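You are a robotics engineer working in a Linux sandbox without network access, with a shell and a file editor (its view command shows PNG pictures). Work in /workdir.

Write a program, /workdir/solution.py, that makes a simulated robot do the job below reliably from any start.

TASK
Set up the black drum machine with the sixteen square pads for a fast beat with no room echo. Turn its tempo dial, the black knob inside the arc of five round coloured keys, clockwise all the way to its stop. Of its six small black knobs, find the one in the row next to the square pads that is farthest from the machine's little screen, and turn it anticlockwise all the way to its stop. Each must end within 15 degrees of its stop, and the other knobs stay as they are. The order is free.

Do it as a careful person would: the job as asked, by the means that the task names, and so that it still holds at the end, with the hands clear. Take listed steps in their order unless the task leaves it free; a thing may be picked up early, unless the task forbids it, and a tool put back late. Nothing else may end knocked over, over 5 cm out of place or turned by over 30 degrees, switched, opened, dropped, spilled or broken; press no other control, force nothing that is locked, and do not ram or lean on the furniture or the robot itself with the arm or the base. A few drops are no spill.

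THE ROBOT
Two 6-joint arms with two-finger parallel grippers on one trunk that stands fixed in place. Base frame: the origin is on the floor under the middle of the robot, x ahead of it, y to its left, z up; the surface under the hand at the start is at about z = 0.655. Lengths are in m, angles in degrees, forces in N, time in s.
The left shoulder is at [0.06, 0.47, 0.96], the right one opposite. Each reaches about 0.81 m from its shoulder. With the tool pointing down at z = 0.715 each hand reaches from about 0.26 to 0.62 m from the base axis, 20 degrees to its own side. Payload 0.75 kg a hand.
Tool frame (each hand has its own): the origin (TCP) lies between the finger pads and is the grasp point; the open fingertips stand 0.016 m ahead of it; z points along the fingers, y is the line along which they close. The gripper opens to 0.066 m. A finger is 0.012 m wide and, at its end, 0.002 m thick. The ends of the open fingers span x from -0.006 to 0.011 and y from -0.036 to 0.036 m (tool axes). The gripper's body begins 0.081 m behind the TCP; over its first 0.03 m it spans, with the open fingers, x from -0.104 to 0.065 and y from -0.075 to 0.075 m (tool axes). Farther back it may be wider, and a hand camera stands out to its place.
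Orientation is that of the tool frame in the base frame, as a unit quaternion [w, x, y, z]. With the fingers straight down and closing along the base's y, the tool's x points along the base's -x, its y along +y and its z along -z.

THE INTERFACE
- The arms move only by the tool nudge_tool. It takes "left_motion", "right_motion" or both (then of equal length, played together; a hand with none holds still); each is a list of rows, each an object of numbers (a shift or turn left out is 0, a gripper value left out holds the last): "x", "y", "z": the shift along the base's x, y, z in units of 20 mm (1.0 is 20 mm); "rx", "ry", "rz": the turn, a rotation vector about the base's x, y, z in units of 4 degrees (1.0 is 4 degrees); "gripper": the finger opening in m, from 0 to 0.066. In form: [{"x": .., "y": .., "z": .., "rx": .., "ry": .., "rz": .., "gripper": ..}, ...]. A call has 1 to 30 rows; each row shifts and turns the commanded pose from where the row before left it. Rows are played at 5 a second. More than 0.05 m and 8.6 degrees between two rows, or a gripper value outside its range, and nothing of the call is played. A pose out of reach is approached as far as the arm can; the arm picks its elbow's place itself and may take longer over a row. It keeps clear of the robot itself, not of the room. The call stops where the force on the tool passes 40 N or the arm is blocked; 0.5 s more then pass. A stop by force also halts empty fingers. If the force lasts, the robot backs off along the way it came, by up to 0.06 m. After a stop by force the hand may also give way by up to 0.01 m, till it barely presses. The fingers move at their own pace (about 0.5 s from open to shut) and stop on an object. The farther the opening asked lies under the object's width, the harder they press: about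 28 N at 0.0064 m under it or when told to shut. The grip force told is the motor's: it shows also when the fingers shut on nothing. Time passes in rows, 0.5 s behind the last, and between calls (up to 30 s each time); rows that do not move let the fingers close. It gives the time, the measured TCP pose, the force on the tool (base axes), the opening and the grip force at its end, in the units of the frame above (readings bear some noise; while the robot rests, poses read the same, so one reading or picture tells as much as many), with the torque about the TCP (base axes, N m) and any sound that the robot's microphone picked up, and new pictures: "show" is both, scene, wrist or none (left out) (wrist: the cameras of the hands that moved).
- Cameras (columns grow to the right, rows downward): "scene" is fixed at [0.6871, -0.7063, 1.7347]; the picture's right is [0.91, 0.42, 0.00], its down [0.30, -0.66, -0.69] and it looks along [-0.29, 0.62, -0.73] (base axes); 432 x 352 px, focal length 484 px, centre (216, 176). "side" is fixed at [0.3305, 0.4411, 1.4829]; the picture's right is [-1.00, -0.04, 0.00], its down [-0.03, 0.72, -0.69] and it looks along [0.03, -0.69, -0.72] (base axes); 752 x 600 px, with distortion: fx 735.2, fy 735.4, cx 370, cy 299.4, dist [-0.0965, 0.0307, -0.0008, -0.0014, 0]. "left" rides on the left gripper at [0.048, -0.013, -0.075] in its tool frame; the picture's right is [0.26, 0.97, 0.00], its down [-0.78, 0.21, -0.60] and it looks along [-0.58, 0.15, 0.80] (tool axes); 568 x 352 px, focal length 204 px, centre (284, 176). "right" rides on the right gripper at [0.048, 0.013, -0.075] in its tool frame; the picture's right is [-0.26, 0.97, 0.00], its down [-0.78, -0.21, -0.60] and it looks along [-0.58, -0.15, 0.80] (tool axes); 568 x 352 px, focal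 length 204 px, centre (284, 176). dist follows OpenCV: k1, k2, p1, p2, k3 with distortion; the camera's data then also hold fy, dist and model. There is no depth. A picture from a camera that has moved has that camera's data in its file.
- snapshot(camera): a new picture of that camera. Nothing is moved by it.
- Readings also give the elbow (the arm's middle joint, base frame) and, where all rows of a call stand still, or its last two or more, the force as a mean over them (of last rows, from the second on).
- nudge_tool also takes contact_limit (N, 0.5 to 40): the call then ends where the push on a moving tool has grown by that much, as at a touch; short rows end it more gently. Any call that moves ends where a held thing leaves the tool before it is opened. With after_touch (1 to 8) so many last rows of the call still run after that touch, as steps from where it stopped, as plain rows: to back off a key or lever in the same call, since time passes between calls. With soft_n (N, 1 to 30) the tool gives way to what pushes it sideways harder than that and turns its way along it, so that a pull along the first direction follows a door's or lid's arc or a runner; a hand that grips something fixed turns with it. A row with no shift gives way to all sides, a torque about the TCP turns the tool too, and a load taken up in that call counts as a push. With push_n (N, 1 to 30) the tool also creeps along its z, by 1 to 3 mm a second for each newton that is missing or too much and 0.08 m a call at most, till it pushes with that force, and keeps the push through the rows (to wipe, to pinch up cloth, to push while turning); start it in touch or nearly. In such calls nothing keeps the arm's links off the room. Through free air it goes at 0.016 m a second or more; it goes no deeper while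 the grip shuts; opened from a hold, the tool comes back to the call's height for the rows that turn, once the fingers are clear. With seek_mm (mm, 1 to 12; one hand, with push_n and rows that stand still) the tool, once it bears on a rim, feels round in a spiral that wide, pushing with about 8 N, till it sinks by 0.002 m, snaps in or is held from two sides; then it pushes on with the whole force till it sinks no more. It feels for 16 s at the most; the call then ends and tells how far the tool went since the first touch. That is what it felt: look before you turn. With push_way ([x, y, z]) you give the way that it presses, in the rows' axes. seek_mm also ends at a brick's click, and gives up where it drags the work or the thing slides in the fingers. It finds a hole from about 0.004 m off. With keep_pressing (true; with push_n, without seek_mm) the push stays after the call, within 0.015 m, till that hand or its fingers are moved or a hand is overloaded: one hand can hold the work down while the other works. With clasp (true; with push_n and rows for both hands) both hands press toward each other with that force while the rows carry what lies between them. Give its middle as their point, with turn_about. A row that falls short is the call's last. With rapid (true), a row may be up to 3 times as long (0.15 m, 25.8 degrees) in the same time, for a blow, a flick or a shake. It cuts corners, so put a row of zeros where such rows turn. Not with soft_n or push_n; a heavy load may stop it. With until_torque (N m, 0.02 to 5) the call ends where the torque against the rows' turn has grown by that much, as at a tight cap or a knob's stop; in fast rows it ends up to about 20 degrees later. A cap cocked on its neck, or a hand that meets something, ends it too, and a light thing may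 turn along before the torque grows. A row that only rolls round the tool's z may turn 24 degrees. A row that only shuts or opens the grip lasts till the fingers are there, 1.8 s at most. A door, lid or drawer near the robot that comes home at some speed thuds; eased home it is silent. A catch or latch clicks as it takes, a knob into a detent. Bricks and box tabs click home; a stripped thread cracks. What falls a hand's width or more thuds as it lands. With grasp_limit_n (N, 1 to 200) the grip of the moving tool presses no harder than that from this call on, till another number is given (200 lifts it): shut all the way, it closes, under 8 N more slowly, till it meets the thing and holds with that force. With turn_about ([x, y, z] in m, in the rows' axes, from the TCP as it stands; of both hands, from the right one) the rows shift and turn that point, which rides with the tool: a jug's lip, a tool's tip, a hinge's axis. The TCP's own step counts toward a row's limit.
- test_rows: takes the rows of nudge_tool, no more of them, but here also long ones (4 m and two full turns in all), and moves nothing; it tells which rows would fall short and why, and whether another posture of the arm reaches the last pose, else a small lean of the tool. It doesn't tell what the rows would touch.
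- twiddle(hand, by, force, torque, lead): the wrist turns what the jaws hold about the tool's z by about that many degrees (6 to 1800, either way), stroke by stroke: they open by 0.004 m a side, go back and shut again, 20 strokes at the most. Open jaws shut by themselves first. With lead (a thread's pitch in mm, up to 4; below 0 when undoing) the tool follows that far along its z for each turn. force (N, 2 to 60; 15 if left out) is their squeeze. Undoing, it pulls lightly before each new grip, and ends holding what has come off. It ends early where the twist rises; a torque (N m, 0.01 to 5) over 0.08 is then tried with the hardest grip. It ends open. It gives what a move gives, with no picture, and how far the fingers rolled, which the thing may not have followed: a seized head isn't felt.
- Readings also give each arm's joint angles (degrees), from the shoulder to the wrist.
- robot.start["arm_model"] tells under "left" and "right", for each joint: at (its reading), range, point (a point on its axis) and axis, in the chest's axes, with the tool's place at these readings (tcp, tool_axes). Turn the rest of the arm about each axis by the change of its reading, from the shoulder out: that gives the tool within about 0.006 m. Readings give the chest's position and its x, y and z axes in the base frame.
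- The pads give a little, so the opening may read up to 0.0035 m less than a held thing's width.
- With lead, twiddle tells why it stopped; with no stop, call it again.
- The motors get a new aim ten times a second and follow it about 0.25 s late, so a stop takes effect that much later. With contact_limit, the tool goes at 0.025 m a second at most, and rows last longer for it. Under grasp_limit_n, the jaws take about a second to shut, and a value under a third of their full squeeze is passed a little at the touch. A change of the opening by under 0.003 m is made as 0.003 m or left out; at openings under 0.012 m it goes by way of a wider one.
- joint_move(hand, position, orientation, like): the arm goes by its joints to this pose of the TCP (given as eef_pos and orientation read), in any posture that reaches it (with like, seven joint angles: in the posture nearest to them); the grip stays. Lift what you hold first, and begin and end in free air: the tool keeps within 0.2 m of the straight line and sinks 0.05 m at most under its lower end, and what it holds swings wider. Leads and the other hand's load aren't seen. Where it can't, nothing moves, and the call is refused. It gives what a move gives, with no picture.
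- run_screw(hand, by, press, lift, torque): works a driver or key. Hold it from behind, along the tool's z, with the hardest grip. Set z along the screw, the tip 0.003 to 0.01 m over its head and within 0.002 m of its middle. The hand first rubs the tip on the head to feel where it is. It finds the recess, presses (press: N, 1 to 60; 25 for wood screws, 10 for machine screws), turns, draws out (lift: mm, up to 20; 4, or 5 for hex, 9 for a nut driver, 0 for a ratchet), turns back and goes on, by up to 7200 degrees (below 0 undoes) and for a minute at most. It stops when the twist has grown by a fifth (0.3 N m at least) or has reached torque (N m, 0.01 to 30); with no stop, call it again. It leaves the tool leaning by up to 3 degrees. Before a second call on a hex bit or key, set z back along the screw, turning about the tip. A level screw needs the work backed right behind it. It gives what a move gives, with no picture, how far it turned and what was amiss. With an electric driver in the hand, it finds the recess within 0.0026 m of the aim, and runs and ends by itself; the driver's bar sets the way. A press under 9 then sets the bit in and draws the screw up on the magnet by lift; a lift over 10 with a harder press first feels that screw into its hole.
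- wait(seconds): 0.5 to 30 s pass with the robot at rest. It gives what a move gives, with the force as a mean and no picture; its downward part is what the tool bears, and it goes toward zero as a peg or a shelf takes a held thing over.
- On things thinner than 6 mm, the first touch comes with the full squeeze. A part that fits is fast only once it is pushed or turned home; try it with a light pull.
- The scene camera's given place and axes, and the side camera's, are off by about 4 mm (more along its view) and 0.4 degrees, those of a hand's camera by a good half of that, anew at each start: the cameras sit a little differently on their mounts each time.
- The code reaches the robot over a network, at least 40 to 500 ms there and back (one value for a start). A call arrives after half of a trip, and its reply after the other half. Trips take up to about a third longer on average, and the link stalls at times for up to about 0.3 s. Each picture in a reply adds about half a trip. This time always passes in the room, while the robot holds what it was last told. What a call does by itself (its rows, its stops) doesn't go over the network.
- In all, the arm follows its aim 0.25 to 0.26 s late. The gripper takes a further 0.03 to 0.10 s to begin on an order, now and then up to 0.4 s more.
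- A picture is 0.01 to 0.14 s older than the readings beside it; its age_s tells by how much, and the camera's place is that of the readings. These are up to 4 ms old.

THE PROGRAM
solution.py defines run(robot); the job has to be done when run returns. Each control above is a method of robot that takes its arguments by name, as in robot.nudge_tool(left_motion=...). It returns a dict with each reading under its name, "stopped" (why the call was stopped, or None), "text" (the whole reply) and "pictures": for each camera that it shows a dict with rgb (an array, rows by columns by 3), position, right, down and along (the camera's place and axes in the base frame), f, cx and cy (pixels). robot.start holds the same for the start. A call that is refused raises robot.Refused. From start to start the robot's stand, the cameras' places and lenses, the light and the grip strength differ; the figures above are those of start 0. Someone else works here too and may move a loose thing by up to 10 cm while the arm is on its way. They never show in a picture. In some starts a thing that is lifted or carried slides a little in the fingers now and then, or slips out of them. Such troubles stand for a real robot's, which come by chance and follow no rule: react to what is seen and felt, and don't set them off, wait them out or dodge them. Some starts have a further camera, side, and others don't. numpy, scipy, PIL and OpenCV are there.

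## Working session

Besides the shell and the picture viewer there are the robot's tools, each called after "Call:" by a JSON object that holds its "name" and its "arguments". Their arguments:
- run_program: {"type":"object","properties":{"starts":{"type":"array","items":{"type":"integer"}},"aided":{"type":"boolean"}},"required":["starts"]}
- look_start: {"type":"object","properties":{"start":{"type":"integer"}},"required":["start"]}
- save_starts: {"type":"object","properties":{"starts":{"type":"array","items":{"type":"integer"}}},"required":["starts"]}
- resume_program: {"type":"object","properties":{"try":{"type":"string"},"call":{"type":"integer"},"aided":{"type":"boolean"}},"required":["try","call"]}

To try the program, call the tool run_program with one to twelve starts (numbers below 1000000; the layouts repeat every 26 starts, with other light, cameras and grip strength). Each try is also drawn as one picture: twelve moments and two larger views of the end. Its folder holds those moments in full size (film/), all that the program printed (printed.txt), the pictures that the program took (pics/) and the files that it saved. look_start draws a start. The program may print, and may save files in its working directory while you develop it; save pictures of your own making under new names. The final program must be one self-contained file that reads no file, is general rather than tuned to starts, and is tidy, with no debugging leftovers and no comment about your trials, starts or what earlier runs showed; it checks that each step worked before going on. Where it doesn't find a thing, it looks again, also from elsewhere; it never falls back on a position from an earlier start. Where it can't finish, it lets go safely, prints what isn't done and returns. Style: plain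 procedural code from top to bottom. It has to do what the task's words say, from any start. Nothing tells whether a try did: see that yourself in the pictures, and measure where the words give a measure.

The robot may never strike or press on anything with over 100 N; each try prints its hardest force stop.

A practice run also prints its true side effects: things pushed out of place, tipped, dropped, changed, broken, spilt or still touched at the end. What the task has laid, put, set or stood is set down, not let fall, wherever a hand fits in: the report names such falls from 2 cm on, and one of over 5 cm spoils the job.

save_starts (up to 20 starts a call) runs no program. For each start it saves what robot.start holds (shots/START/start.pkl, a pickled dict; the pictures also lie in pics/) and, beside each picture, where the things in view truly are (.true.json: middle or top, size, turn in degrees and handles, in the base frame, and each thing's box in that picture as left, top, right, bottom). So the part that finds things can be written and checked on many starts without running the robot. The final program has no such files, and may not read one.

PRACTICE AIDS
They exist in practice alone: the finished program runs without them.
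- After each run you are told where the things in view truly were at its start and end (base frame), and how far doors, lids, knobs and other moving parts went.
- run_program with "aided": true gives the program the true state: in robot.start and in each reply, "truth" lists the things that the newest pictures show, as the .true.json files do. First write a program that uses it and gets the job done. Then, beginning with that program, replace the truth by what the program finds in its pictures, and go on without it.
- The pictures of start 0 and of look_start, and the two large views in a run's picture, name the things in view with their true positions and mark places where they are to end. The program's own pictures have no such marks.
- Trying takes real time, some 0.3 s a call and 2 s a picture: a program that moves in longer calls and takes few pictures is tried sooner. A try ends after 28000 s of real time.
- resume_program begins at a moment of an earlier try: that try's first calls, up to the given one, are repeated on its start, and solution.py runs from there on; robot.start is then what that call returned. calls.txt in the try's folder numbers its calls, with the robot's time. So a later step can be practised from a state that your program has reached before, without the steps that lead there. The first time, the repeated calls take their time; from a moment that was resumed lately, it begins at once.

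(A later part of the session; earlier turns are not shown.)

View /workdir/runs/005_start1/film.png

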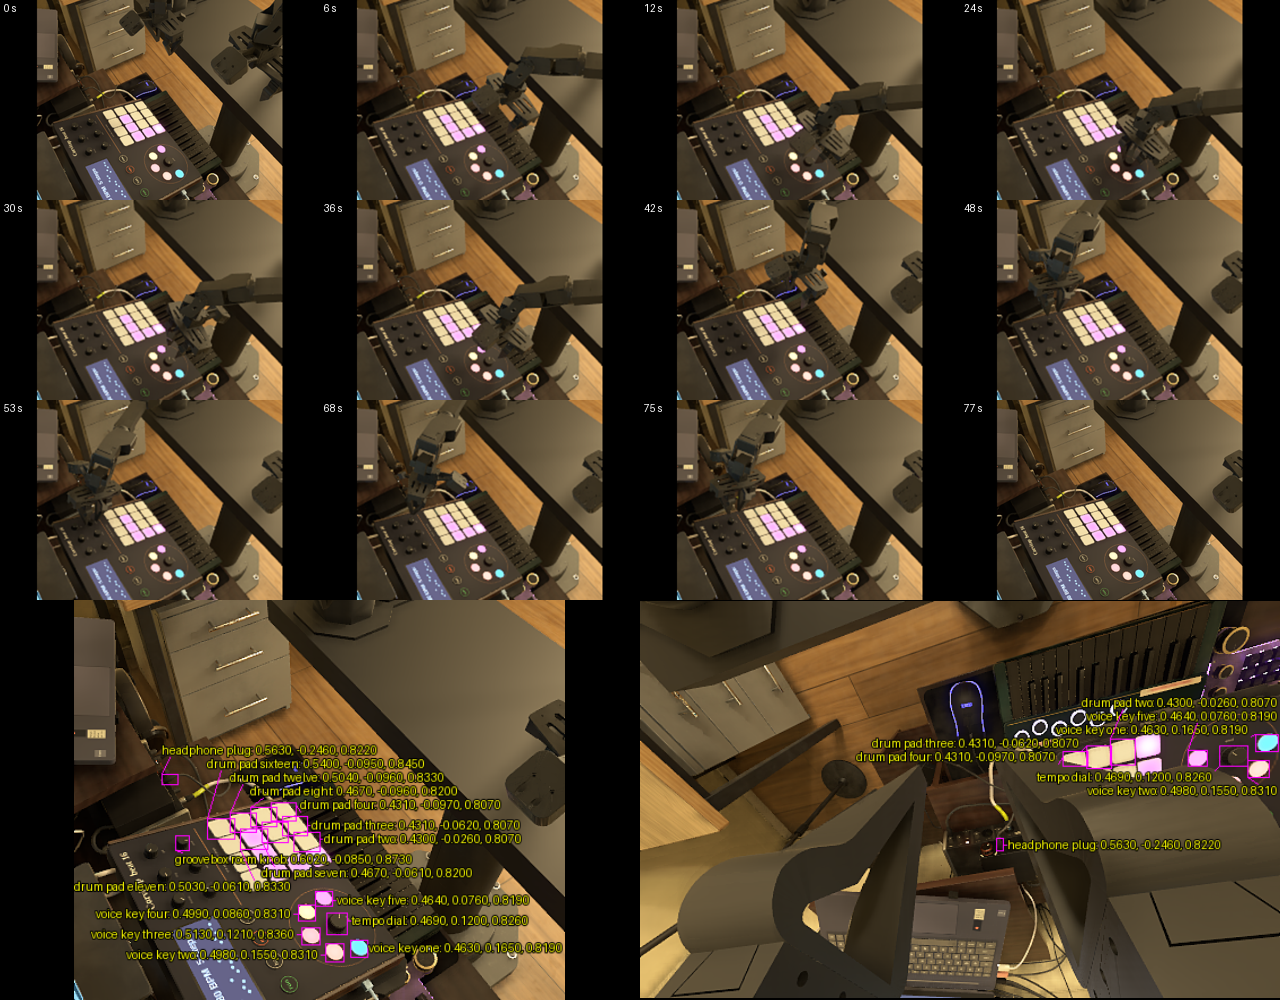

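```bash
cd /workdir && cat -n dev/main.py
```

```text
     1	"""Set the drum machine to a fast, dry beat: tempo dial to its clockwise stop, room knob to its anticlockwise stop.
     2	
     3	The arms' readings are off by centimetres, so each hand steers by its own camera: the outline of the fingers tells
     4	how the camera sits on the hand, and the outline of the machine's pads, keys and markings tells where the panel is.
     5	A knob is pinched lightly, rolled to its stop, and checked by its white pointer.
     6	
     7	Lengths are in millimetres, angles in degrees, and poses are 4 x 4 matrices.
     8	"""
     9	import itertools
    10	
    11	import cv2
    12	import numpy as np
    13	from numpy.linalg import inv, norm
    14	from scipy.spatial.transform import Rotation
    15	
    16	# The machine's panel as its player sees it: x to the right, y to the rear, z out of it, from the tempo dial's foot.
    17	PADS = np.array([[111.0 + 35.33 * i, -45.07 + 38.46 * j, 3.8] for j in range(4) for i in range(4)])
    18	KEYS = np.array([[45 * np.sin(a), 45 * np.cos(a), 3.0] for a in np.radians([-100, -50, 0, 50, 100])])
    19	SCREEN = np.array([16.96, 179.1, 0.3])
    20	KNOBS_BY_PADS = np.array([[x, 138.0, 0.0] for x in (117.0, 162.0, 207.0)])
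    21	SWEEP = 135.0  # a pointer's stops lie this far to either side of the panel's y
    22	
    23	# way: 1 is clockwise. pointer: the radii between which the white line runs. overview: the place over which the hand's
    24	# camera sees both pads and keys. roll: a roll of the hand that keeps much of the panel in view from close by.
    25	JOBS = [
    26	    dict(name="tempo dial", foot=np.zeros(3), height=12.1, width=25.0, pointer=(4.0, 10.0), way=1,
    27	         overview=(30.0, 0.0, 130.0), roll=-10.0),
    28	    dict(name="room knob", foot=max(KNOBS_BY_PADS, key=lambda k: norm(k - SCREEN)), height=14.2, width=17.0,
    29	         pointer=(3.0, 7.0), way=-1, overview=(120.0, 0.0, 130.0), roll=80.0),
    30	]
    31	
    32	# Edges of one finger in the tool frame, y counted outward from its tip, and two convex hulls that enclose it.
    33	FINGER_EDGES = [
    34	    [(1.98, 1.79, -1.67), (10.08, 6.16, -43.41), (18.88, 7.27, -52.69), (19.1, 7.46, -53.73), (18.82, 7.61, -54.8),
    35	     (17.68, 7.53, -55.76), (-17.33, 7.07, -55.83), (1.98, 1.79, -1.67)],
    36	    [(-24.74, 6.24, -49.98), (-1.64, -0.07, 15.86), (8.15, 0.08, 16.27), (19.0, 6.32, -40.75)],
    37	    [(22.76, 5.95, -42.79), (25.96, 6.26, -46.11), (26.56, 7.06, -47.43), (27.55, 7.37, -51.16), (26.3, 7.56, -53.82),
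    38	     (24.77, 7.85, -56.17), (22.88, 7.81, -57.44), (18.82, 8.12, -59.56), (18.8, 8.12, -67.03)],
    39	    [(9.12, 3.56, 12.12), (19.1, 25.16, -37.79)],
    40	]
    41	FINGER_HULLS = [
    42	    [(-3.5, -1, 18), (10, -1, 18), (10, 3, 18), (21, 28, -42), (-27, 5, -52), (-27, 5, -80), (19, 7, -70)],
    43	    [(x, y, z) for x, z in [(20, -39), (27, -45), (28.5, -52), (20, -80), (-27, -80), (-24, -50)] for y in (6, 35)],
    44	]
    45	TIP = np.array([1.0, 0.0, 16.0])  # the point between the fingertips that goes onto a knob's axis
    46	FACING_PANEL = np.array([[0.0, -1, 0], [-1, 0, 0], [0, 0, -1]])  # the tool's axes in the panel's, without roll
    47	FINGERS_DOWN = np.diag([-1.0, 1, -1])
    48	
    49	WIDE_OPEN = 66.0
    50	CLEARANCE = 16.0  # by how much the open fingers are wider than a knob
    51	HOVER = 45.0  # heights of the fingertips over the panel
    52	PINCH = 5.5
    53	PINCH_FORCE = 10  # N: light, so that the fingers slip at the stop and cannot force it
    54	OVERTURN = 10.0  # how far the hand rolls on beyond the stop
    55	AT_STOP = 6.0  # a pointer this near to its stop is home
    56	LEAST_ELBOW = 27.0  # nearer to full stretch the arm cannot be placed finely
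    57	# A first guess of how far each joint rests from its aim after a rising (row 0) or falling (row 1) move.
    58	JOINT_LAG = np.array([[-0.15, 0.4, 0.0, -0.1, -0.25, -0.15], [0.15, 2.5, 0.8, 0.3, 0.35, 0.15]])
    59	
    60	
    61	# ---------------------------------------------------------------- geometry
    62	
    63	def frame(rotation=np.eye(3), origin=(0, 0, 0)):
    64	    pose = np.eye(4)
    65	    pose[:3, :3], pose[:3, 3] = rotation, origin
    66	    return pose
    67	
    68	
    69	def turn(vector):
    70	    return Rotation.from_rotvec(vector, degrees=True).as_matrix()
    71	
    72	
    73	def turn_between(first, second):
    74	    return Rotation.from_matrix(second[:3, :3] @ first[:3, :3].T).as_rotvec(degrees=True)
    75	
    76	
    77	def apply(pose, points):
    78	    return points @ pose[:3, :3].T + pose[:3, 3]
    79	
    80	
    81	def unit(vectors):
    82	    return vectors / (norm(vectors, axis=-1, keepdims=True) + 1e-12)
    83	
    84	
    85	def circle(centre, radius, count):
    86	    """Rows of point and tangent, anticlockwise round a circle on the panel."""
    87	    a = np.arange(count) * 2 * np.pi / count
    88	    return np.c_[centre + radius * np.c_[np.cos(a), np.sin(a), 0 * a], -np.sin(a), np.cos(a), 0 * a]
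    89	
    90	
    91	def rectangle(centre, half_x, half_y, corner, count):
    92	    """Rows of point and tangent, anticlockwise round a rectangle on the panel, its corners left out."""
    93	    rows = []
    94	    for s in (-1, 1):
    95	        rows += [[t, s * half_y, 0, -s, 0, 0] for t in np.linspace(corner - half_x, half_x - corner, count)]
    96	        rows += [[s * half_x, t, 0, 0, s, 0] for t in np.linspace(corner - half_y, half_y - corner, count)]
    97	    return np.array(rows) + np.r_[centre, 0, 0, 0]
    98	
    99	
   100	def panel_outline():
   101	    """The rims of the bright pads, keys and screen, and the thin painted lines."""
   102	    rims = np.vstack([rectangle(pad, 16.37, 16.7, 7, 4) for pad in PADS] + [circle(key, 12.4, 20) for key in KEYS]
   103	                     + [rectangle(SCREEN, 65.16, 30.14, 4, 16)])
   104	    lines = np.vstack([circle([1.53, 4.6, 0], 62.88, 72), [[x, 107.2, 0, 1, 0, 0] for x in np.linspace(88, 226, 36)]]
   105	                      + [circle([x, 110, 2.1], 10.47, 12) for x in (-46, -10, 26, 62)])
   106	    rows = np.r_[rims, lines]
   107	    return dict(points=rows[:, :3], tangents=rows[:, 3:], kind=np.array(["rim"] * len(rims) + ["line"] * len(lines)))
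   108	
   109	
   110	def finger_outline(opening):
   111	    points, tangents = [], []
   112	    for edge in FINGER_EDGES:
   113	        for a, b in itertools.pairwise(np.array(edge) + [0, opening / 2, 0]):
   114	            count = int(np.clip(norm(b - a) / 2.5, 1, 20))
   115	            points += [a + (b - a) * (i + 0.5) / count for i in range(count)]
   116	            tangents += [unit(b - a)] * count
   117	    mirror = np.array([1, -1, 1])
   118	    return dict(points=np.r_[points, points * mirror], tangents=np.r_[tangents, tangents * mirror],
   119	                kind=np.array(["edge"] * 2 * len(points)))
   120	
   121	
   122	PANEL = panel_outline()
   123	
   124	
   125	# ---------------------------------------------------------------- seeing
   126	
   127	def make_view(picture):
   128	    """A picture without distortion, with its lens, its camera's pose and a mask of the pixels that can be used."""
   129	    lens = np.array([[picture["f"], 0, picture["cx"] - 0.5],
   130	                     [0, picture.get("fy", picture["f"]), picture["cy"] - 0.5], [0, 0, 1]])
   131	    rgb = np.ascontiguousarray(picture["rgb"], np.uint8)
   132	    if picture.get("dist") is not None:
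   133	        rgb = cv2.undistort(rgb, lens, np.array(picture["dist"], float))
   134	    axes = Rotation.from_matrix(np.c_[picture["right"], picture["down"], picture["along"]]).as_matrix()
   135	    grey = rgb.astype(np.float32).mean(axis=2)
   136	    return dict(rgb=rgb, grey=grey, lens=lens, camera=frame(axes, 1000 * np.array(picture["position"])),
   137	                free=np.pad(np.ones_like(grey[3:-3, 3:-3]), 3))
   138	
   139	
   140	def project(view, points):
   141	    rays = points @ view["lens"].T
   142	    return rays[..., :2] / np.maximum(rays[..., 2:], 1.0)
   143	
   144	
   145	def sample(image, pixels):
   146	    grid = pixels.clip(-1e4, 1e4).astype(np.float32).reshape(len(pixels), -1, 2)
   147	    return cv2.remap(image, grid, None, cv2.INTER_LINEAR, borderMode=cv2.BORDER_REPLICATE).reshape(pixels.shape[:-1])
   148	
   149	
   150	def draw_outline(view, outline, pose):
   151	    """An outline's points in the camera's frame, their pixels, their normals in the picture and which are in view."""
   152	    points = apply(pose, outline["points"])
   153	    pixels = project(view, points)
   154	    along = unit(project(view, apply(pose, outline["points"] + 0.1 * outline["tangents"])) - pixels)
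   155	    seen = (sample(view["free"], pixels) > 0.99) & (points[:, 2] > 10)
   156	    return points, pixels, along[:, ::-1] * [-1, 1], seen
   157	
   158	
   159	def edge_offsets(image, pixels, normals, kind, reach):
   160	    """How far along each normal the picture has an edge of that kind, and whether it has one within reach."""
   161	    steps = np.arange(-reach - 3, reach + 3.1, 0.5)
   162	    across = pixels[:, None] + steps[:, None] * normals[:, None]
   163	    profile = np.mean([sample(image, across + k * normals[:, None, ::-1] * [1, -1]) for k in (-1, 0, 1)], axis=0)
   164	    fall = profile[:, 4:-6] - profile[:, 6:-4]
   165	    ridge = profile[:, 5:-5] - np.maximum(profile[:, :-10], profile[:, 10:])
   166	    strength = np.select([kind[:, None] == "rim", kind[:, None] == "line"], [fall, ridge], 2 * np.abs(fall))
   167	    best = (strength * (1 - 0.4 * (steps[5:-5] / reach) ** 2)).argmax(axis=1)
   168	    inner = best.clip(1, strength.shape[1] - 2)
   169	    before, peak, after = (strength[np.arange(len(best)), inner + k] for k in (-1, 0, 1))
   170	    fine = np.clip(0.25 * (before - after) / np.minimum(before - 2 * peak + after, -1e-6), -0.6, 0.6)
   171	    return steps[inner + 5] + fine, (best == inner) & (peak > 3)
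   172	
   173	
   174	def fit_outline(view, outline, guess, doubt):
   175	    """Pull an outline onto the picture's edges. doubt: by how many degrees the guess may be turned.
   176	
   177	    Gives its pose in the camera's frame, the number of points that lie on an edge, and their share of those in view.
   178	    """
   179	    pose = guess
   180	    prior = np.array([1e-3] * 3 + [0.25 / doubt ** 2] * 3 + [10.0])
   181	    image = cv2.GaussianBlur(view["grey"], (0, 0), 0.7)
   182	    for reach in (3, 2, 2) if outline["kind"][0] == "edge" else (8, 8, 6, 4, 3, 2, 2):
   183	        points, pixels, normals, seen = draw_outline(view, outline, pose)
   184	        offsets, found = edge_offsets(image, pixels, normals, outline["kind"], reach)
   185	        use = seen & found
   186	        if use.sum() < 25:
   187	            return dict(pose=guess, count=0, share=0.0)
   188	        lens = view["lens"]
   189	        shift = np.c_[normals * np.diag(lens)[:2], (normals * (lens[:2, 2] - pixels)).sum(axis=1)][use] / points[use, 2:]
   190	        # The last unknown is the glare that widens bright shapes.
   191	        slopes = np.c_[shift, np.radians(np.cross(points[use], shift)), outline["kind"][use] == "rim"]
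   192	        home = np.r_[0, 0, 0, turn_between(pose, guess), 0]
   193	        step = np.zeros(7)
   194	        for scale in (1, 0.5, 0.25, 0.2):
   195	            weighted = slopes.T / (1 + ((offsets[use] - slopes @ step) / (scale * reach)) ** 2) ** 2
   196	            step = np.linalg.solve(weighted @ slopes + np.diag(prior), weighted @ offsets[use] + prior * home)
   197	        pose = frame(turn(step[3:6]), step[:3]) @ pose
   198	    count = int((np.abs(offsets[use] - slopes @ step) < 1).sum())
   199	    return dict(pose=pose, count=count, share=count / seen.sum())
   200	
   201	
   202	def best_panel_fit(view, guesses, doubt, least_count, least_share):
   203	    fits = [fit_outline(view, PANEL, guess, doubt) for guess in guesses]
   204	    fits = [fit for fit in fits if fit["count"] >= least_count and fit["share"] >= least_share]
   205	    return max(fits, key=lambda fit: fit["count"] * fit["share"])["pose"] if fits else None
   206	
   207	
   208	def bright_blobs(view):
   209	    """Column, row and size of every bright, compact patch."""
   210	    brightness = view["rgb"].max(axis=2)
   211	    blobs = []
   212	    for level in (50, 70, 95, 120, 145, 170, 195, 220, 240):
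   213	        for contour in cv2.findContours((brightness > level).astype(np.uint8), cv2.RETR_LIST, cv2.CHAIN_APPROX_NONE)[0]:
   214	            area = -cv2.contourArea(contour, oriented=True)
   215	            if not 15 < area < 9000:
   216	                continue
   217	            m = cv2.moments(contour)
   218	            narrow, wide = np.linalg.eigvalsh([[m["mu20"], m["mu11"]], [m["mu11"], m["mu02"]]]) / area
   219	            if wide > 9 * narrow or area < 0.93 * 4 * np.pi * np.sqrt(narrow * wide):
   220	                continue
   221	            blob = np.array([m["m10"] / area, m["m01"] / area, np.sqrt(area) + 0.8])
   222	            if all(norm((blob - other)[:2]) > 0.25 * blob[2] or other[2] > 1.4 * blob[2] for other in blobs):
   223	                blobs.append(blob)
   224	    return np.reshape(blobs, (-1, 3))
   225	
   226	
   227	def key_arcs(blobs):
   228	    """The pixels of every four blobs that follow each other clockwise on an arc, as the round keys do."""
   229	    pixels, sizes = blobs[:, :2], blobs[:, 2]
   230	    gaps = norm(pixels[:, None] - pixels, axis=2) / sizes[:, None]
   231	    near = (gaps > 0.9) & (gaps < 2.8) & (np.abs(np.log(sizes[:, None] / sizes)) < 0.4)
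   232	    arcs = []
   233	    for b in range(len(blobs)):
   234	        for a, c in itertools.permutations(np.flatnonzero(near[b]), 2):
   235	            bend = np.angle(complex(*(pixels[c] - pixels[b])) / complex(*(pixels[b] - pixels[a])), deg=True)
   236	            fourth = pixels[a] + (1 + 2 * np.cos(np.radians(50))) * (pixels[c] - pixels[b])
   237	            if 15 < bend < 100:
   238	                arcs += [pixels[[a, b, c, d]] for d in np.flatnonzero(near[c])
   239	                         if norm(pixels[d] - fourth) < 0.6 * sizes[c]]
   240	    return arcs
   241	
   242	
   243	def match_blobs(view, blobs, rvec, tvec):
   244	    """Improve a rough pose of the panel by the blobs that lie where its keys and pads would; give their number too."""
   245	    centres = np.r_[KEYS, PADS]
   246	    widths = np.r_[[22.5] * len(KEYS), [32.0] * len(PADS)]
   247	    for _ in range(4):
   248	        pose = frame(cv2.Rodrigues(rvec)[0], tvec.ravel())
   249	        points = apply(pose, centres)
   250	        if not ((view["camera"] @ pose)[2, 2] > 0.5 and points[:, 2].min() > 20):
   251	            return 0, pose
   252	        sizes = 1e-6 + widths * view["lens"][0, 0] * np.sqrt(np.abs(points @ pose[:3, 2] / points[:, 2] ** 3))
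   253	        misses = norm(project(view, points)[:, None] - blobs[:, :2], axis=2) / sizes[:, None]
< truncated lines 255-351 >
...es"])[arm["real"]]
   351	
   352	
   353	def read_tool(arm):
   354	    w, x, y, z = arm["reply"][arm["hand"] + "_orientation"]
   355	    return frame(Rotation.from_quat([x, y, z, w]).as_matrix(), 1000 * np.array(arm["reply"][arm["hand"] + "_eef_pos"]))
   356	
   357	
   358	def read_opening(arm):
   359	    return 1000 * arm["reply"][arm["hand"] + "_width"]
   360	
   361	
   362	def forward(arm, joints):
   363	    """The tool's pose at these joint angles, and its shift and turn per degree of each joint."""
   364	    moved, axes, points = np.eye(4), [], []
   365	    for axis, point, angle in zip(arm["axes"], arm["points"], joints - arm["at"]):
   366	        axes.append(moved[:3, :3] @ axis)
   367	        points.append(apply(moved, point))
   368	        rotation = turn(axis * angle)
   369	        moved = moved @ frame(rotation, point - rotation @ point)
   370	    tool = moved @ arm["tool"]
   371	    return tool, np.c_[np.radians(np.cross(axes, tool[:3, 3] - points)), axes].T
   372	
   373	
   374	def solve_joints(arm, tool, roll=0.0):
   375	    """The joint angles for this pose rolled clockwise about the tool's z, or None if it is out of reach."""
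   376	    joints = arm["at"].copy()
   377	    for _ in range(40):
   378	        pose, slopes = forward(arm, joints)
   379	        miss = np.r_[tool[:3, 3] - pose[:3, 3], turn_between(pose, tool)]
   380	        if norm(miss) < 0.01:
   381	            joints[5] += arm["roll_sign"] * roll
   382	            return joints if np.all((joints > arm["limits"][:, 0] + 4) & (joints < arm["limits"][:, 1] - 4)) else None
   383	        step = np.linalg.lstsq(slopes, miss, rcond=None)[0]
   384	        joints += step * min(1.0, 15 / np.abs(step).max())
   385	    return None
   386	
   387	
   388	def joints_over(arm, spot, roll, lean):
   389	    """The joint angles that put the fingertips at a spot of the panel's frame, the wrist leaning to the shoulder."""
   390	    tip = apply(arm["panel"], np.array(spot))
   391	    axes = arm["panel"][:3, :3] @ FACING_PANEL
   392	    axes = turn(lean * unit(np.cross(axes[:, 2], tip - arm["points"][1]))) @ axes
   393	    return solve_joints(arm, frame(axes, tip - axes @ turn([0, 0, roll]) @ TIP), roll)
   394	
   395	
   396	def least_lean(arm, spot):
   397	    for lean in range(21):
   398	        joints = joints_over(arm, spot, 0.0, lean)
   399	        if joints is not None and joints[2] >= LEAST_ELBOW:
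   400	            return lean
   401	    raise RuntimeError("it is out of the arm's reach")
   402	
   403	
   404	# ---------------------------------------------------------------- moving
   405	
   406	def travel(robot, arm, joints):
   407	    """Go through free air to these joint angles. Afterwards the arm's aim is known exactly."""
   408	    if joints is None:
   409	        raise RuntimeError("a pose is out of the arm's reach")
   410	    tool = forward(arm, joints)[0]
   411	    like = np.zeros(len(arm["real"]))
   412	    like[arm["real"]] = joints
   413	    for _ in range(2):
   414	        arm["reply"] = robot.joint_move(hand=arm["hand"], position=(tool[:3, 3] / 1000).tolist(), like=like.tolist(),
   415	                                        orientation=np.roll(Rotation.from_matrix(tool[:3, :3]).as_quat(), 1).tolist())
   416	        if not arm["reply"]["stopped"]:
   417	            arm["aim"] = joints
   418	            return
   419	    arm["aim"] = read_joints(arm)
   420	    raise RuntimeError(f"the arm was stopped on its way: {arm['reply']['stopped']}")
   421	
   422	
   423	def play(robot, arm, aims, opening=None, **options):
   424	    """Lead the arm's aim through these joint angles, a row for each."""
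   425	    poses = [forward(arm, aim)[0] for aim in [arm["aim"], *aims]]
   426	    rows = []
   427	    for before, after in itertools.pairwise(poses):
   428	        step = np.r_[(after[:3, 3] - before[:3, 3]) / 20, turn_between(before, after) / 4]
   429	        rows.append(dict(zip(("x", "y", "z", "rx", "ry", "rz"), step.tolist())))
   430	    if opening is not None:
   431	        rows[0]["gripper"] = opening / 1000
   432	    for first in range(0, len(rows), 30):
   433	        arm["reply"] = robot.nudge_tool(**{arm["hand"] + "_motion": rows[first:first + 30]}, **options)
   434	        if arm["reply"]["stopped"]:
   435	            arm["aim"] = read_joints(arm)
   436	            raise RuntimeError(f"the arm was stopped: {arm['reply']['stopped']}")
   437	        arm["aim"] = aims[first:first + 30][-1]
   438	
   439	
   440	def glide(robot, arm, joints, opening=None, pace=8.0):
   441	    """Move to these joint angles, pace mm a row, aiming past them by as much as friction holds each joint back."""
   442	    if joints is None:
   443	        raise RuntimeError("a pose is out of the arm's reach")
   444	    begin = read_joints(arm)
   445	    falling = np.clip(0.5 - (joints - begin) / 0.3, 0, 1)
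   446	    lag = arm["lag"][0] * (1 - falling) + arm["lag"][1] * falling
   447	    distance = norm(forward(arm, joints)[0][:3, 3] - forward(arm, begin)[0][:3, 3])
   448	    count = int(max(distance / pace, np.abs(joints - begin).sum() / 8)) + 2
   449	    play(robot, arm, np.linspace(begin, joints, count) - lag, opening)
   450	    end = read_joints(arm)
   451	    for i in np.flatnonzero(np.abs(joints - begin) > 0.15):
   452	        side = int(joints[i] < begin[i])
   453	        arm["lag"][side, i] += 0.4 * (end[i] - arm["aim"][i] - arm["lag"][side, i])
   454	    arm["lag"] = arm["lag"].clip(JOINT_LAG - 1.5, JOINT_LAG + 1.5)
   455	
   456	
   457	def set_fingers(robot, arm, opening):
   458	    """Open or shut the fingers, the joints aimed at where they are so that the hand neither creeps nor presses."""
   459	    play(robot, arm, [read_joints(arm) - arm["lag"].mean(axis=0)] * 6, opening, grasp_limit_n=PINCH_FORCE)
   460	
   461	
   462	def roll_hand(robot, arm, angle):
   463	    """Turn the last joint alone, clockwise by the angle or as far as its range allows."""
   464	    end = arm["aim"].copy()
   465	    end[5] = np.clip(end[5] + arm["roll_sign"] * angle, arm["limits"][5, 0] + 4, arm["limits"][5, 1] - 4)
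   466	    play(robot, arm, np.linspace(arm["aim"], end, int(abs(angle) / 8) + 4)[1:])
   467	
   468	
   469	def lift_clear(robot, arm, knob):
   470	    """Let go of the knob and draw the hand back along its fingers."""
   471	    if not arm["low"]:
   472	        return
   473	    if read_opening(arm) < knob["width"] + CLEARANCE / 2:
   474	        set_fingers(robot, arm, knob["width"] + CLEARANCE)
   475	    now = read_joints(arm)
   476	    unrolled = forward(arm, np.r_[now[:5], arm["at"][5]])[0]
   477	    roll = arm["roll_sign"] * (now[5] - arm["at"][5])
   478	    glide(robot, arm, solve_joints(arm, unrolled @ frame(origin=(0, 0, -HOVER)), roll))
   479	    arm["low"] = False
   480	
   481	
   482	def park(robot, arm, ahead=270.0, aside=240.0):
   483	    """Hold the hand high up on its own side."""
   484	    place = (ahead, aside if arm["hand"] == "left" else -aside, arm["points"][1, 2] + 120)
   485	    travel(robot, arm, solve_joints(arm, frame(FINGERS_DOWN, place)))
   486	
   487	
   488	# ---------------------------------------------------------------- looking
   489	
   490	def panel_in_pictures(pictures):
   491	    """The panel's rough pose in the base frame, by a fixed camera if one shows it, or None."""
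   492	    for camera in sorted(pictures, key=lambda name: name in ("left", "right")):
   493	        view = make_view(pictures[camera])
   494	        pose = search_panel(view)
   495	        if pose is not None:
   496	            return view["camera"] @ pose
   497	    return None
   498	
   499	
   500	def look_around(robot, arm):
   501	    """Find the panel in new pictures, with the hand and its camera at one high place after another."""
   502	    cameras = [camera for camera in robot.start["pictures"] if camera not in ("left", "right")] + [arm["hand"]]
   503	    for ahead, aside in ((270, 240), (330, 120), (400, 60), (330, -20), (400, 220)):
   504	        park(robot, arm, ahead, aside)
   505	        for camera in cameras:
   506	            panel = panel_in_pictures(robot.snapshot(camera=camera)["pictures"])
   507	            if panel is not None:
   508	                return panel
   509	    raise RuntimeError("the drum machine was not found")
   510	
   511	
   512	def hand_view(robot, arm):
   513	    reply = robot.snapshot(camera=arm["hand"])
   514	    arm["reply"] = {**arm["reply"], **reply}
   515	    return make_view(reply["pictures"][arm["hand"]])
   516	
   517	
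   518	def survey(robot, arm, knob):
   519	    """From well above the panel, find how the camera sits on the hand and where this arm's readings put the panel."""
   520	    for aside in ((0, 0, 0), (-30, -25, 25), (25, 20, 40)):
   521	        spot = np.add(knob["overview"], aside)
   522	        travel(robot, arm, joints_over(arm, spot, 0.0, least_lean(arm, spot)))
   523	        set_fingers(robot, arm, WIDE_OPEN)
   524	        view = hand_view(robot, arm)
   525	        seat = find_seat(view, read_tool(arm), read_opening(arm))
   526	        if seat is None:
   527	            continue
   528	        mask_fingers(view, seat, read_opening(arm))
   529	        pose = search_panel(view)
   530	        if pose is not None:
   531	            arm["seat"], arm["panel"] = seat, read_tool(arm) @ seat @ pose
   532	            return
   533	    raise RuntimeError("the hand's camera does not show the panel")
   534	
   535	
   536	def look_closely(robot, arm, knob):
   537	    """Correct the panel's pose by a new picture, and give the turn that the knob still needs (None if unreadable)."""
   538	    for _ in range(2):
   539	        view = hand_view(robot, arm)
   540	        mask_fingers(view, arm["seat"], read_opening(arm))
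   541	        camera = read_tool(arm) @ arm["seat"]
   542	        pose = follow_panel(view, inv(camera) @ arm["panel"])
   543	        if pose is not None:
   544	            arm["panel"] = camera @ pose
   545	            return read_pointer(view, pose, knob)
   546	    raise RuntimeError("the panel is not where it was last seen")
   547	
   548	
   549	def inspect(robot, arm, knob, lean):
   550	    """Hover over the knob and give the turn that it still needs."""
   551	    for roll in knob["roll"] + np.array([0.0, 40.0, -40.0]):
   552	        glide(robot, arm, joints_over(arm, knob["foot"] + [0, 0, HOVER], roll, lean), knob["width"] + CLEARANCE, 20.0)
   553	        to_go = look_closely(robot, arm, knob)
   554	        if to_go is not None:
   555	            return to_go
   556	    raise RuntimeError("its pointer cannot be read")
   557	
   558	
   559	# ---------------------------------------------------------------- the job
   560	
   561	def straddle(robot, arm, knob, lean):
   562	    """Lower the open fingers round the knob in steps, each one corrected by a picture until it is good enough."""
   563	    arm["low"] = True
   564	    for height, sideways, upward in ((knob["height"] + 10, 3.0, 5.0), (PINCH + 4, 3.0, 6.0), (PINCH, 1.2, 2.0)):
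   565	        for slack in (1.0, 1.0, 1.0, 1.25, 1.25, 1.5, 1.5):
   566	            spot = knob["foot"] + [0, 0, height]
   567	            glide(robot, arm, joints_over(arm, spot, knob["roll"], lean), pace=5.0)
   568	            look_closely(robot, arm, knob)
   569	            miss = apply(inv(arm["panel"]) @ read_tool(arm), TIP) - spot
   570	            if norm(miss[:2]) < slack * sideways and abs(miss[2]) < slack * upward:
   571	                break
   572	        else:
   573	            raise RuntimeError("the fingers could not be centred on it")
   574	
   575	
   576	def twist(robot, arm, knob, to_go):
   577	    """Pinch the knob and roll it nearly home, then ease it against its stop."""
   578	    set_fingers(robot, arm, 0.0)
   579	    if abs(read_opening(arm) - knob["width"]) > 4.5:
   580	        raise RuntimeError("the fingers did not get hold of it")
   581	    if to_go > 3 * OVERTURN:
   582	        roll_hand(robot, arm, knob["way"] * (to_go - OVERTURN))
   583	        look_closely(robot, arm, knob)
   584	        to_go = OVERTURN
   585	    roll_hand(robot, arm, knob["way"] * (max(to_go, 0.0) + OVERTURN))
   586	    look_closely(robot, arm, knob)
   587	
   588	
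   589	def set_knob(robot, arm, knob):
   590	    """Turn one knob to its stop; give how far from it the pointer is once the fingers are clear."""
   591	    survey(robot, arm, knob)
   592	    pinch_spot = knob["foot"] + [0, 0, PINCH]
   593	    to_go = inspect(robot, arm, knob, least_lean(arm, pinch_spot))
   594	    for _ in range(4):
   595	        lean = least_lean(arm, pinch_spot)
   596	        straddle(robot, arm, knob, lean)
   597	        twist(robot, arm, knob, to_go)
   598	        lift_clear(robot, arm, knob)
   599	        to_go = inspect(robot, arm, knob, lean)
   600	        if abs(to_go) < AT_STOP:
   601	            return to_go
   602	    raise RuntimeError(f"it stays {to_go:.0f} degrees from its stop")
   603	
   604	
   605	def withdraw(robot, arm, knob):
   606	    """Let go, lift the hand and park it; tell whether that worked."""
   607	    for _ in range(3):
   608	        try:
   609	            lift_clear(robot, arm, knob)
   610	            park(robot, arm)
   611	            return True
   612	        except (RuntimeError, robot.Refused) as trouble:
   613	            print(f"Withdrawing the {arm['hand']} hand: {trouble}")
   614	    return False
   615	
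   616	
   617	def run(robot):
   618	    arms = [make_arm(robot.start, hand) for hand in ("left", "right")]
   619	    panel = panel_in_pictures(robot.start["pictures"])
   620	    hands_clear = all([withdraw(robot, arm, None) for arm in arms])
   621	    for knob in JOBS:
   622	        done = False
   623	        for attempt in range(4):
   624	            if done or not hands_clear:
   625	                break
   626	            arm = arms[attempt % 2]
   627	            try:
   628	                if panel is None:
   629	                    panel = look_around(robot, arm)
   630	                    park(robot, arm)
   631	                arm = min(arms, key=lambda one: norm(apply(panel, knob["foot"]) - one["points"][1]))
   632	                arm["panel"] = panel
   633	                to_go = set_knob(robot, arm, knob)
   634	                print(f"The {knob['name']} is at its stop: its pointer reads {abs(to_go):.1f} degrees from it.")
   635	                done = True
   636	            except (RuntimeError, robot.Refused) as trouble:
   637	                print(f"Trouble with the {knob['name']}: {trouble}")
   638	                panel = None
   639	            hands_clear = withdraw(robot, arm, knob)
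   640	        if not done:
   641	            print(f"NOT DONE: the {knob['name']} has not been seen at its stop.")
   642	    if not hands_clear:
   643	        print("NOT DONE: a hand could not be drawn clear.")
```

```bash
cd /workdir && cat dev/hook.py; ls dev runs; cat runs/005_start1/trace.txt
```

```text
# ---- development logging
import pickle
_LOG=[];_F=open('trace.txt','w');_K={}
def _wrap(name):
    f=globals()[name]
    def g(robot,arm,*a,**k):
        for x in a:
            if isinstance(x,dict) and 'foot' in x: _K['k']=x
        out='EXC'
        try:
            out=f(robot,arm,*a,**k); return out
        finally:
            r=arm['reply'];h=arm['hand'];s=''
            if arm['seat'] is not None:
                T=inv(arm['panel'])@read_tool(arm);s=f"tip {np.round(apply(T,TIP)-_K['k']['foot'],1)} lean {np.degrees(np.arccos(-T[2,2])):.1f}"
            if name=='look_closely': s+=f" togo {out if out is None or out=='EXC' else round(out,1)} fit {_K.get('fit')}"
            else: s+=f" w {read_opening(arm):.1f} g {r[h+'_finger_force']} F {norm(r[h+'_force']):.0f} tz {read_tool(arm)[:3,2]@r[h+'_ft_torque']:.2f} j3 {read_joints(arm)[2]:.0f} j6 {read_joints(arm)[5]:.0f} e {np.round(read_joints(arm)-arm['aim'],1)} {r['stopped'] or ''} {[x for x in r if 'reach' in x or 'sound' in x] or ''}"
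            _K['fit']=[]
            print(f"{r['time']} {h[0]} {name[:6]} "+' '.join(s.split()),file=_F,flush=True);_LOG.append((h,name,{x:y for x,y in r.items() if x!='pictures' or name=='look_closely'},arm['seat'],arm['panel']))
    globals()[name]=g
for _n in('travel','glide','set_fingers','roll_hand','look_closely','survey'): _wrap(_n)
_fo=fit_outline
def fit_outline(*a):
    f=_fo(*a);_K.setdefault('fit',[]).append((f['count'],round(float(f['share']),2)));return f
_run=run
def run(robot):
    try: _run(robot)
    finally: pickle.dump(_LOG,open('log.pkl','wb'))
dev:
close.pkl
common.py
f0.py
f1.py
f2.py
finger.pkl
fits.pkl
frame.pkl
hook.py
m.png
m_left.png
m_right.png
m_scene.png
main.py
nom.pkl
p0.py
p1.py
p2.py
p3.py
t1.py
vis.py

runs:
003_start0
003_start1
004_start4
005_start0
005_start1
005_start5
1.5 l travel w 66.1 g 0.0 F 16 tz -0.05 j3 96 j6 48 e [ 0.1 1.6 -0.3 0.2 0.3 -0. ]
2.8 r travel w 66.1 g 0.0 F 15 tz 0.03 j3 96 j6 48 e [ 0.2 1.8 -0.3 -0.1 -0.1 0.4]
4.5 l travel w 66.1 g 0.0 F 18 tz 0.00 j3 73 j6 58 e [-0.2 0.2 0.8 0.4 0.5 -0. ]
6.3 l set_fi w 66.1 g 0.0 F 13 tz -0.00 j3 73 j6 58 e [0.1 1.6 0.3 0.1 0. 0. ]
6.3 l survey tip [ 29.9 -9.8 125.2] lean 3.0 w 66.1 g 0.0 F 13 tz -0.00 j3 73 j6 58 e [0.1 1.6 0.3 0.1 0. 0. ]
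8.9 l glide tip [ 2. 2.1 44.7] lean 0.1 w 42.6 g 0.0 F 7 tz -0.01 j3 81 j6 68 e [ 0.1 0.8 -0.8 0.5 0.5 -0.4]
8.9 l look_c tip [-1.3 5.4 45.4] lean 0.4 togo 189.1 fit [(224, 0.97), (224, 0.97)]
11.1 l glide tip [-3.1 0.7 21.1] lean 0.3 w 42.6 g 0.0 F 7 tz 0.02 j3 82 j6 68 e [-0.1 0.5 -0. 0.3 0.4 -0.5]
11.1 l look_c tip [-4.3 1.6 21. ] lean 0.5 togo 189.0 fit [(184, 0.99), (184, 0.99)]
12.5 l glide tip [ 1.8 2.3 24.1] lean 0.4 w 42.6 g 0.0 F 13 tz 0.02 j3 81 j6 68 e [-0.2 1.1 0.4 0. 0.4 -0.2]
12.5 l look_c tip [ 1.9 2.2 24.1] lean 0.3 togo 188.8 fit [(196, 0.98), (196, 0.98)]
14.3 l glide tip [ 0.8 -0.4 10.4] lean 0.5 w 42.6 g 0.0 F 7 tz -0.02 j3 82 j6 68 e [ 0.1 0.1 0.4 0.2 -0.3 0.1]
14.3 l look_c tip [ 0.1 0.2 10.2] lean 0.5 togo 189.2 fit [(176, 0.99), (176, 0.99)]
16.1 l glide tip [-0.3 -0.8 5. ] lean 0.1 w 42.6 g 0.0 F 18 tz -0.10 j3 81 j6 68 e [ 0.1 0.3 0.8 0.1 -0.4 -0.1]
16.1 l look_c tip [-0.2 -0.8 4.8] lean 0.1 togo 189.7 fit [(169, 0.99), (169, 0.99)]
18.4 l set_fi tip [ 0.6 -1.5 4.6] lean 0.2 w 29.1 g 8.7 F 1 tz 0.04 j3 81 j6 68 e [ 0. 1.5 0.4 -0.2 -0.1 0.2]
24.1 l roll_h tip [-0.1 1.3 4.6] lean 0.2 w 29.1 g 8.8 F 1 tz 0.03 j3 81 j6 -111 e [-0.1 1.5 0.4 0. -0.1 0.3]
24.1 l look_c tip [-0.4 1.6 5. ] lean 0.1 togo 9.6 fit [(156, 1.0), (156, 1.0)]
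26.1 l roll_h tip [0.1 1.6 5.3] lean 0.1 w 28.8 g 8.1 F 5 tz -0.26 j3 81 j6 -130 e [-0.1 1.5 0.3 0. -0.1 1.1]
26.1 l look_c tip [0.1 1.6 5.3] lean 0.2 togo -0.6 fit [(159, 0.96), (159, 0.96)]
28.3 l set_fi tip [0.1 1.6 5.6] lean 0.2 w 40.6 g 0.0 F 1 tz -0.04 j3 81 j6 -130 e [-0.1 1.3 0.4 0.1 0. -0.1]
30.4 l glide tip [-0.4 1.5 51.6] lean 0.2 w 40.6 g 0.0 F 20 tz -0.00 j3 82 j6 -130 e [-0.1 2.5 -0.2 -0.1 0.2 0.3]
36.5 l glide tip [ 0.8 -0.7 43.6] lean 0.2 w 40.6 g 0.0 F 10 tz 0.09 j3 82 j6 68 e [ 0.1 0.5 0.5 0.3 -0.1 -0.4]
36.5 l look_c tip [ 2.7 -2.3 43.5] lean 0.3 togo 0.4 fit [(223, 0.97), (224, 0.97)]
38.5 l travel tip [-126.2 -107.4 286.1] lean 21.3 w 40.6 g 0.0 F 14 tz -0.03 j3 96 j6 48 e [ 0.1 1.6 -0.1 -0.4 -0.3 0.6]
40.4 r travel w 66.1 g 0.1 F 26 tz 0.01 j3 43 j6 56 e [-0.2 0.2 1.1 0.3 0.1 -0.2]
42.3 r set_fi w 66.1 g 0.0 F 18 tz -0.02 j3 44 j6 56 e [ 0. 1.5 1.1 0. -0.5 0.1]
42.3 r survey tip [ -73.3 -144.6 119.8] lean 3.4 w 66.1 g 0.0 F 18 tz -0.02 j3 44 j6 56 e [ 0. 1.5 1.1 0. -0.5 0.1]
47.2 r glide tip [-0.3 0.2 45.8] lean 6.9 w 33.3 g 0.0 F 30 tz -0.00 j3 35 j6 120 e [ 0.1 0.4 0.6 0.2 0.5 -0.4]
47.2 r look_c tip [-3.1 3.1 49.8] lean 7.4 togo 210.7 fit [(155, 0.99), (155, 0.99)]
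49.8 r glide tip [-0.9 -0.8 22.6] lean 5.9 w 33.3 g 0.0 F 33 tz 0.04 j3 32 j6 119 e [ 0.2 0.7 0.3 0.3 0.1 -0.1]
49.8 r look_c tip [-0.5 0.2 22.2] lean 5.9 togo 210.6 fit [(114, 0.97), (114, 0.97)]
51.6 r glide tip [ 0. -1. 7.8] lean 5.9 w 33.3 g 0.0 F 30 tz 0.02 j3 33 j6 120 e [ 0.3 0.6 0.6 -0.2 0.2 -0.1]
51.6 r look_c tip [ 0.1 -0.7 7.7] lean 6.0 togo 210.8 fit [(89, 0.93), (89, 0.93)]
53.0 r glide tip [0.4 0.3 5.6] lean 6.0 w 33.3 g 0.0 F 32 tz 0.01 j3 32 j6 120 e [ 0.2 0.5 0.8 -0.1 -0.2 0.2]
53.0 r look_c tip [0.6 0.3 6.2] lean 6.0 togo 210.1 fit [(87, 0.96), (87, 0.96)]
55.2 r set_fi tip [3.2 1. 2.8] lean 6.1 w 19.9 g 9.2 F 35 tz 0.07 j3 33 j6 120 e [-0.2 1.3 1.3 -0.5 -0.9 0.4]
61.6 r roll_h tip [-0.4 -3.7 5.9] lean 5.8 w 19.6 g 11.4 F 36 tz -0.02 j3 33 j6 -81 e [ 0.3 1.1 1.2 0.3 -0.3 0.5]
61.6 r look_c tip [-1.6 -0.7 4.8] lean 6.2 togo 11.1 fit [(148, 0.93), (148, 0.93)]
63.8 r roll_h tip [-1.3 -1.2 4.7] lean 5.8 w 19.9 g 11.7 F 7 tz 0.16 j3 32 j6 -100 e [0.3 1.5 0.4 0.5 0.6 0.6]
63.8 r look_c tip [-1.4 -1.3 4.8] lean 5.7 togo -1.6 fit [(151, 0.93), (151, 0.93)]
66.0 r set_fi tip [-0.1 -0.9 4.8] lean 5.6 w 32.8 g 0.0 F 9 tz -0.05 j3 32 j6 -101 e [-0.1 1.4 0.4 0. 0.1 -0.2]
68.1 r glide tip [ 4.1 -6. 44.3] lean 5.0 w 32.8 g 0.1 F 33 tz 0.01 j3 38 j6 -100 e [-0.2 3.1 -0.4 0.2 0.1 -0.5]
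74.8 r glide tip [ 0.5 1.1 44.6] lean 5.7 w 32.8 g 0.0 F 32 tz -0.01 j3 35 j6 120 e [ 0. 1.2 -0.7 0.1 0.7 -0.8]
74.8 r look_c tip [-0.3 -0.1 44.3] lean 5.5 togo -1.9 fit [(147, 0.99), (148, 0.99)]
77.2 r travel tip [ 150.5 -245.4 293.3] lean 21.7 w 32.8 g 0.0 F 14 tz 0.02 j3 96 j6 48 e [-0.2 1.6 -0.1 -0.2 -0.3 0.3]
```

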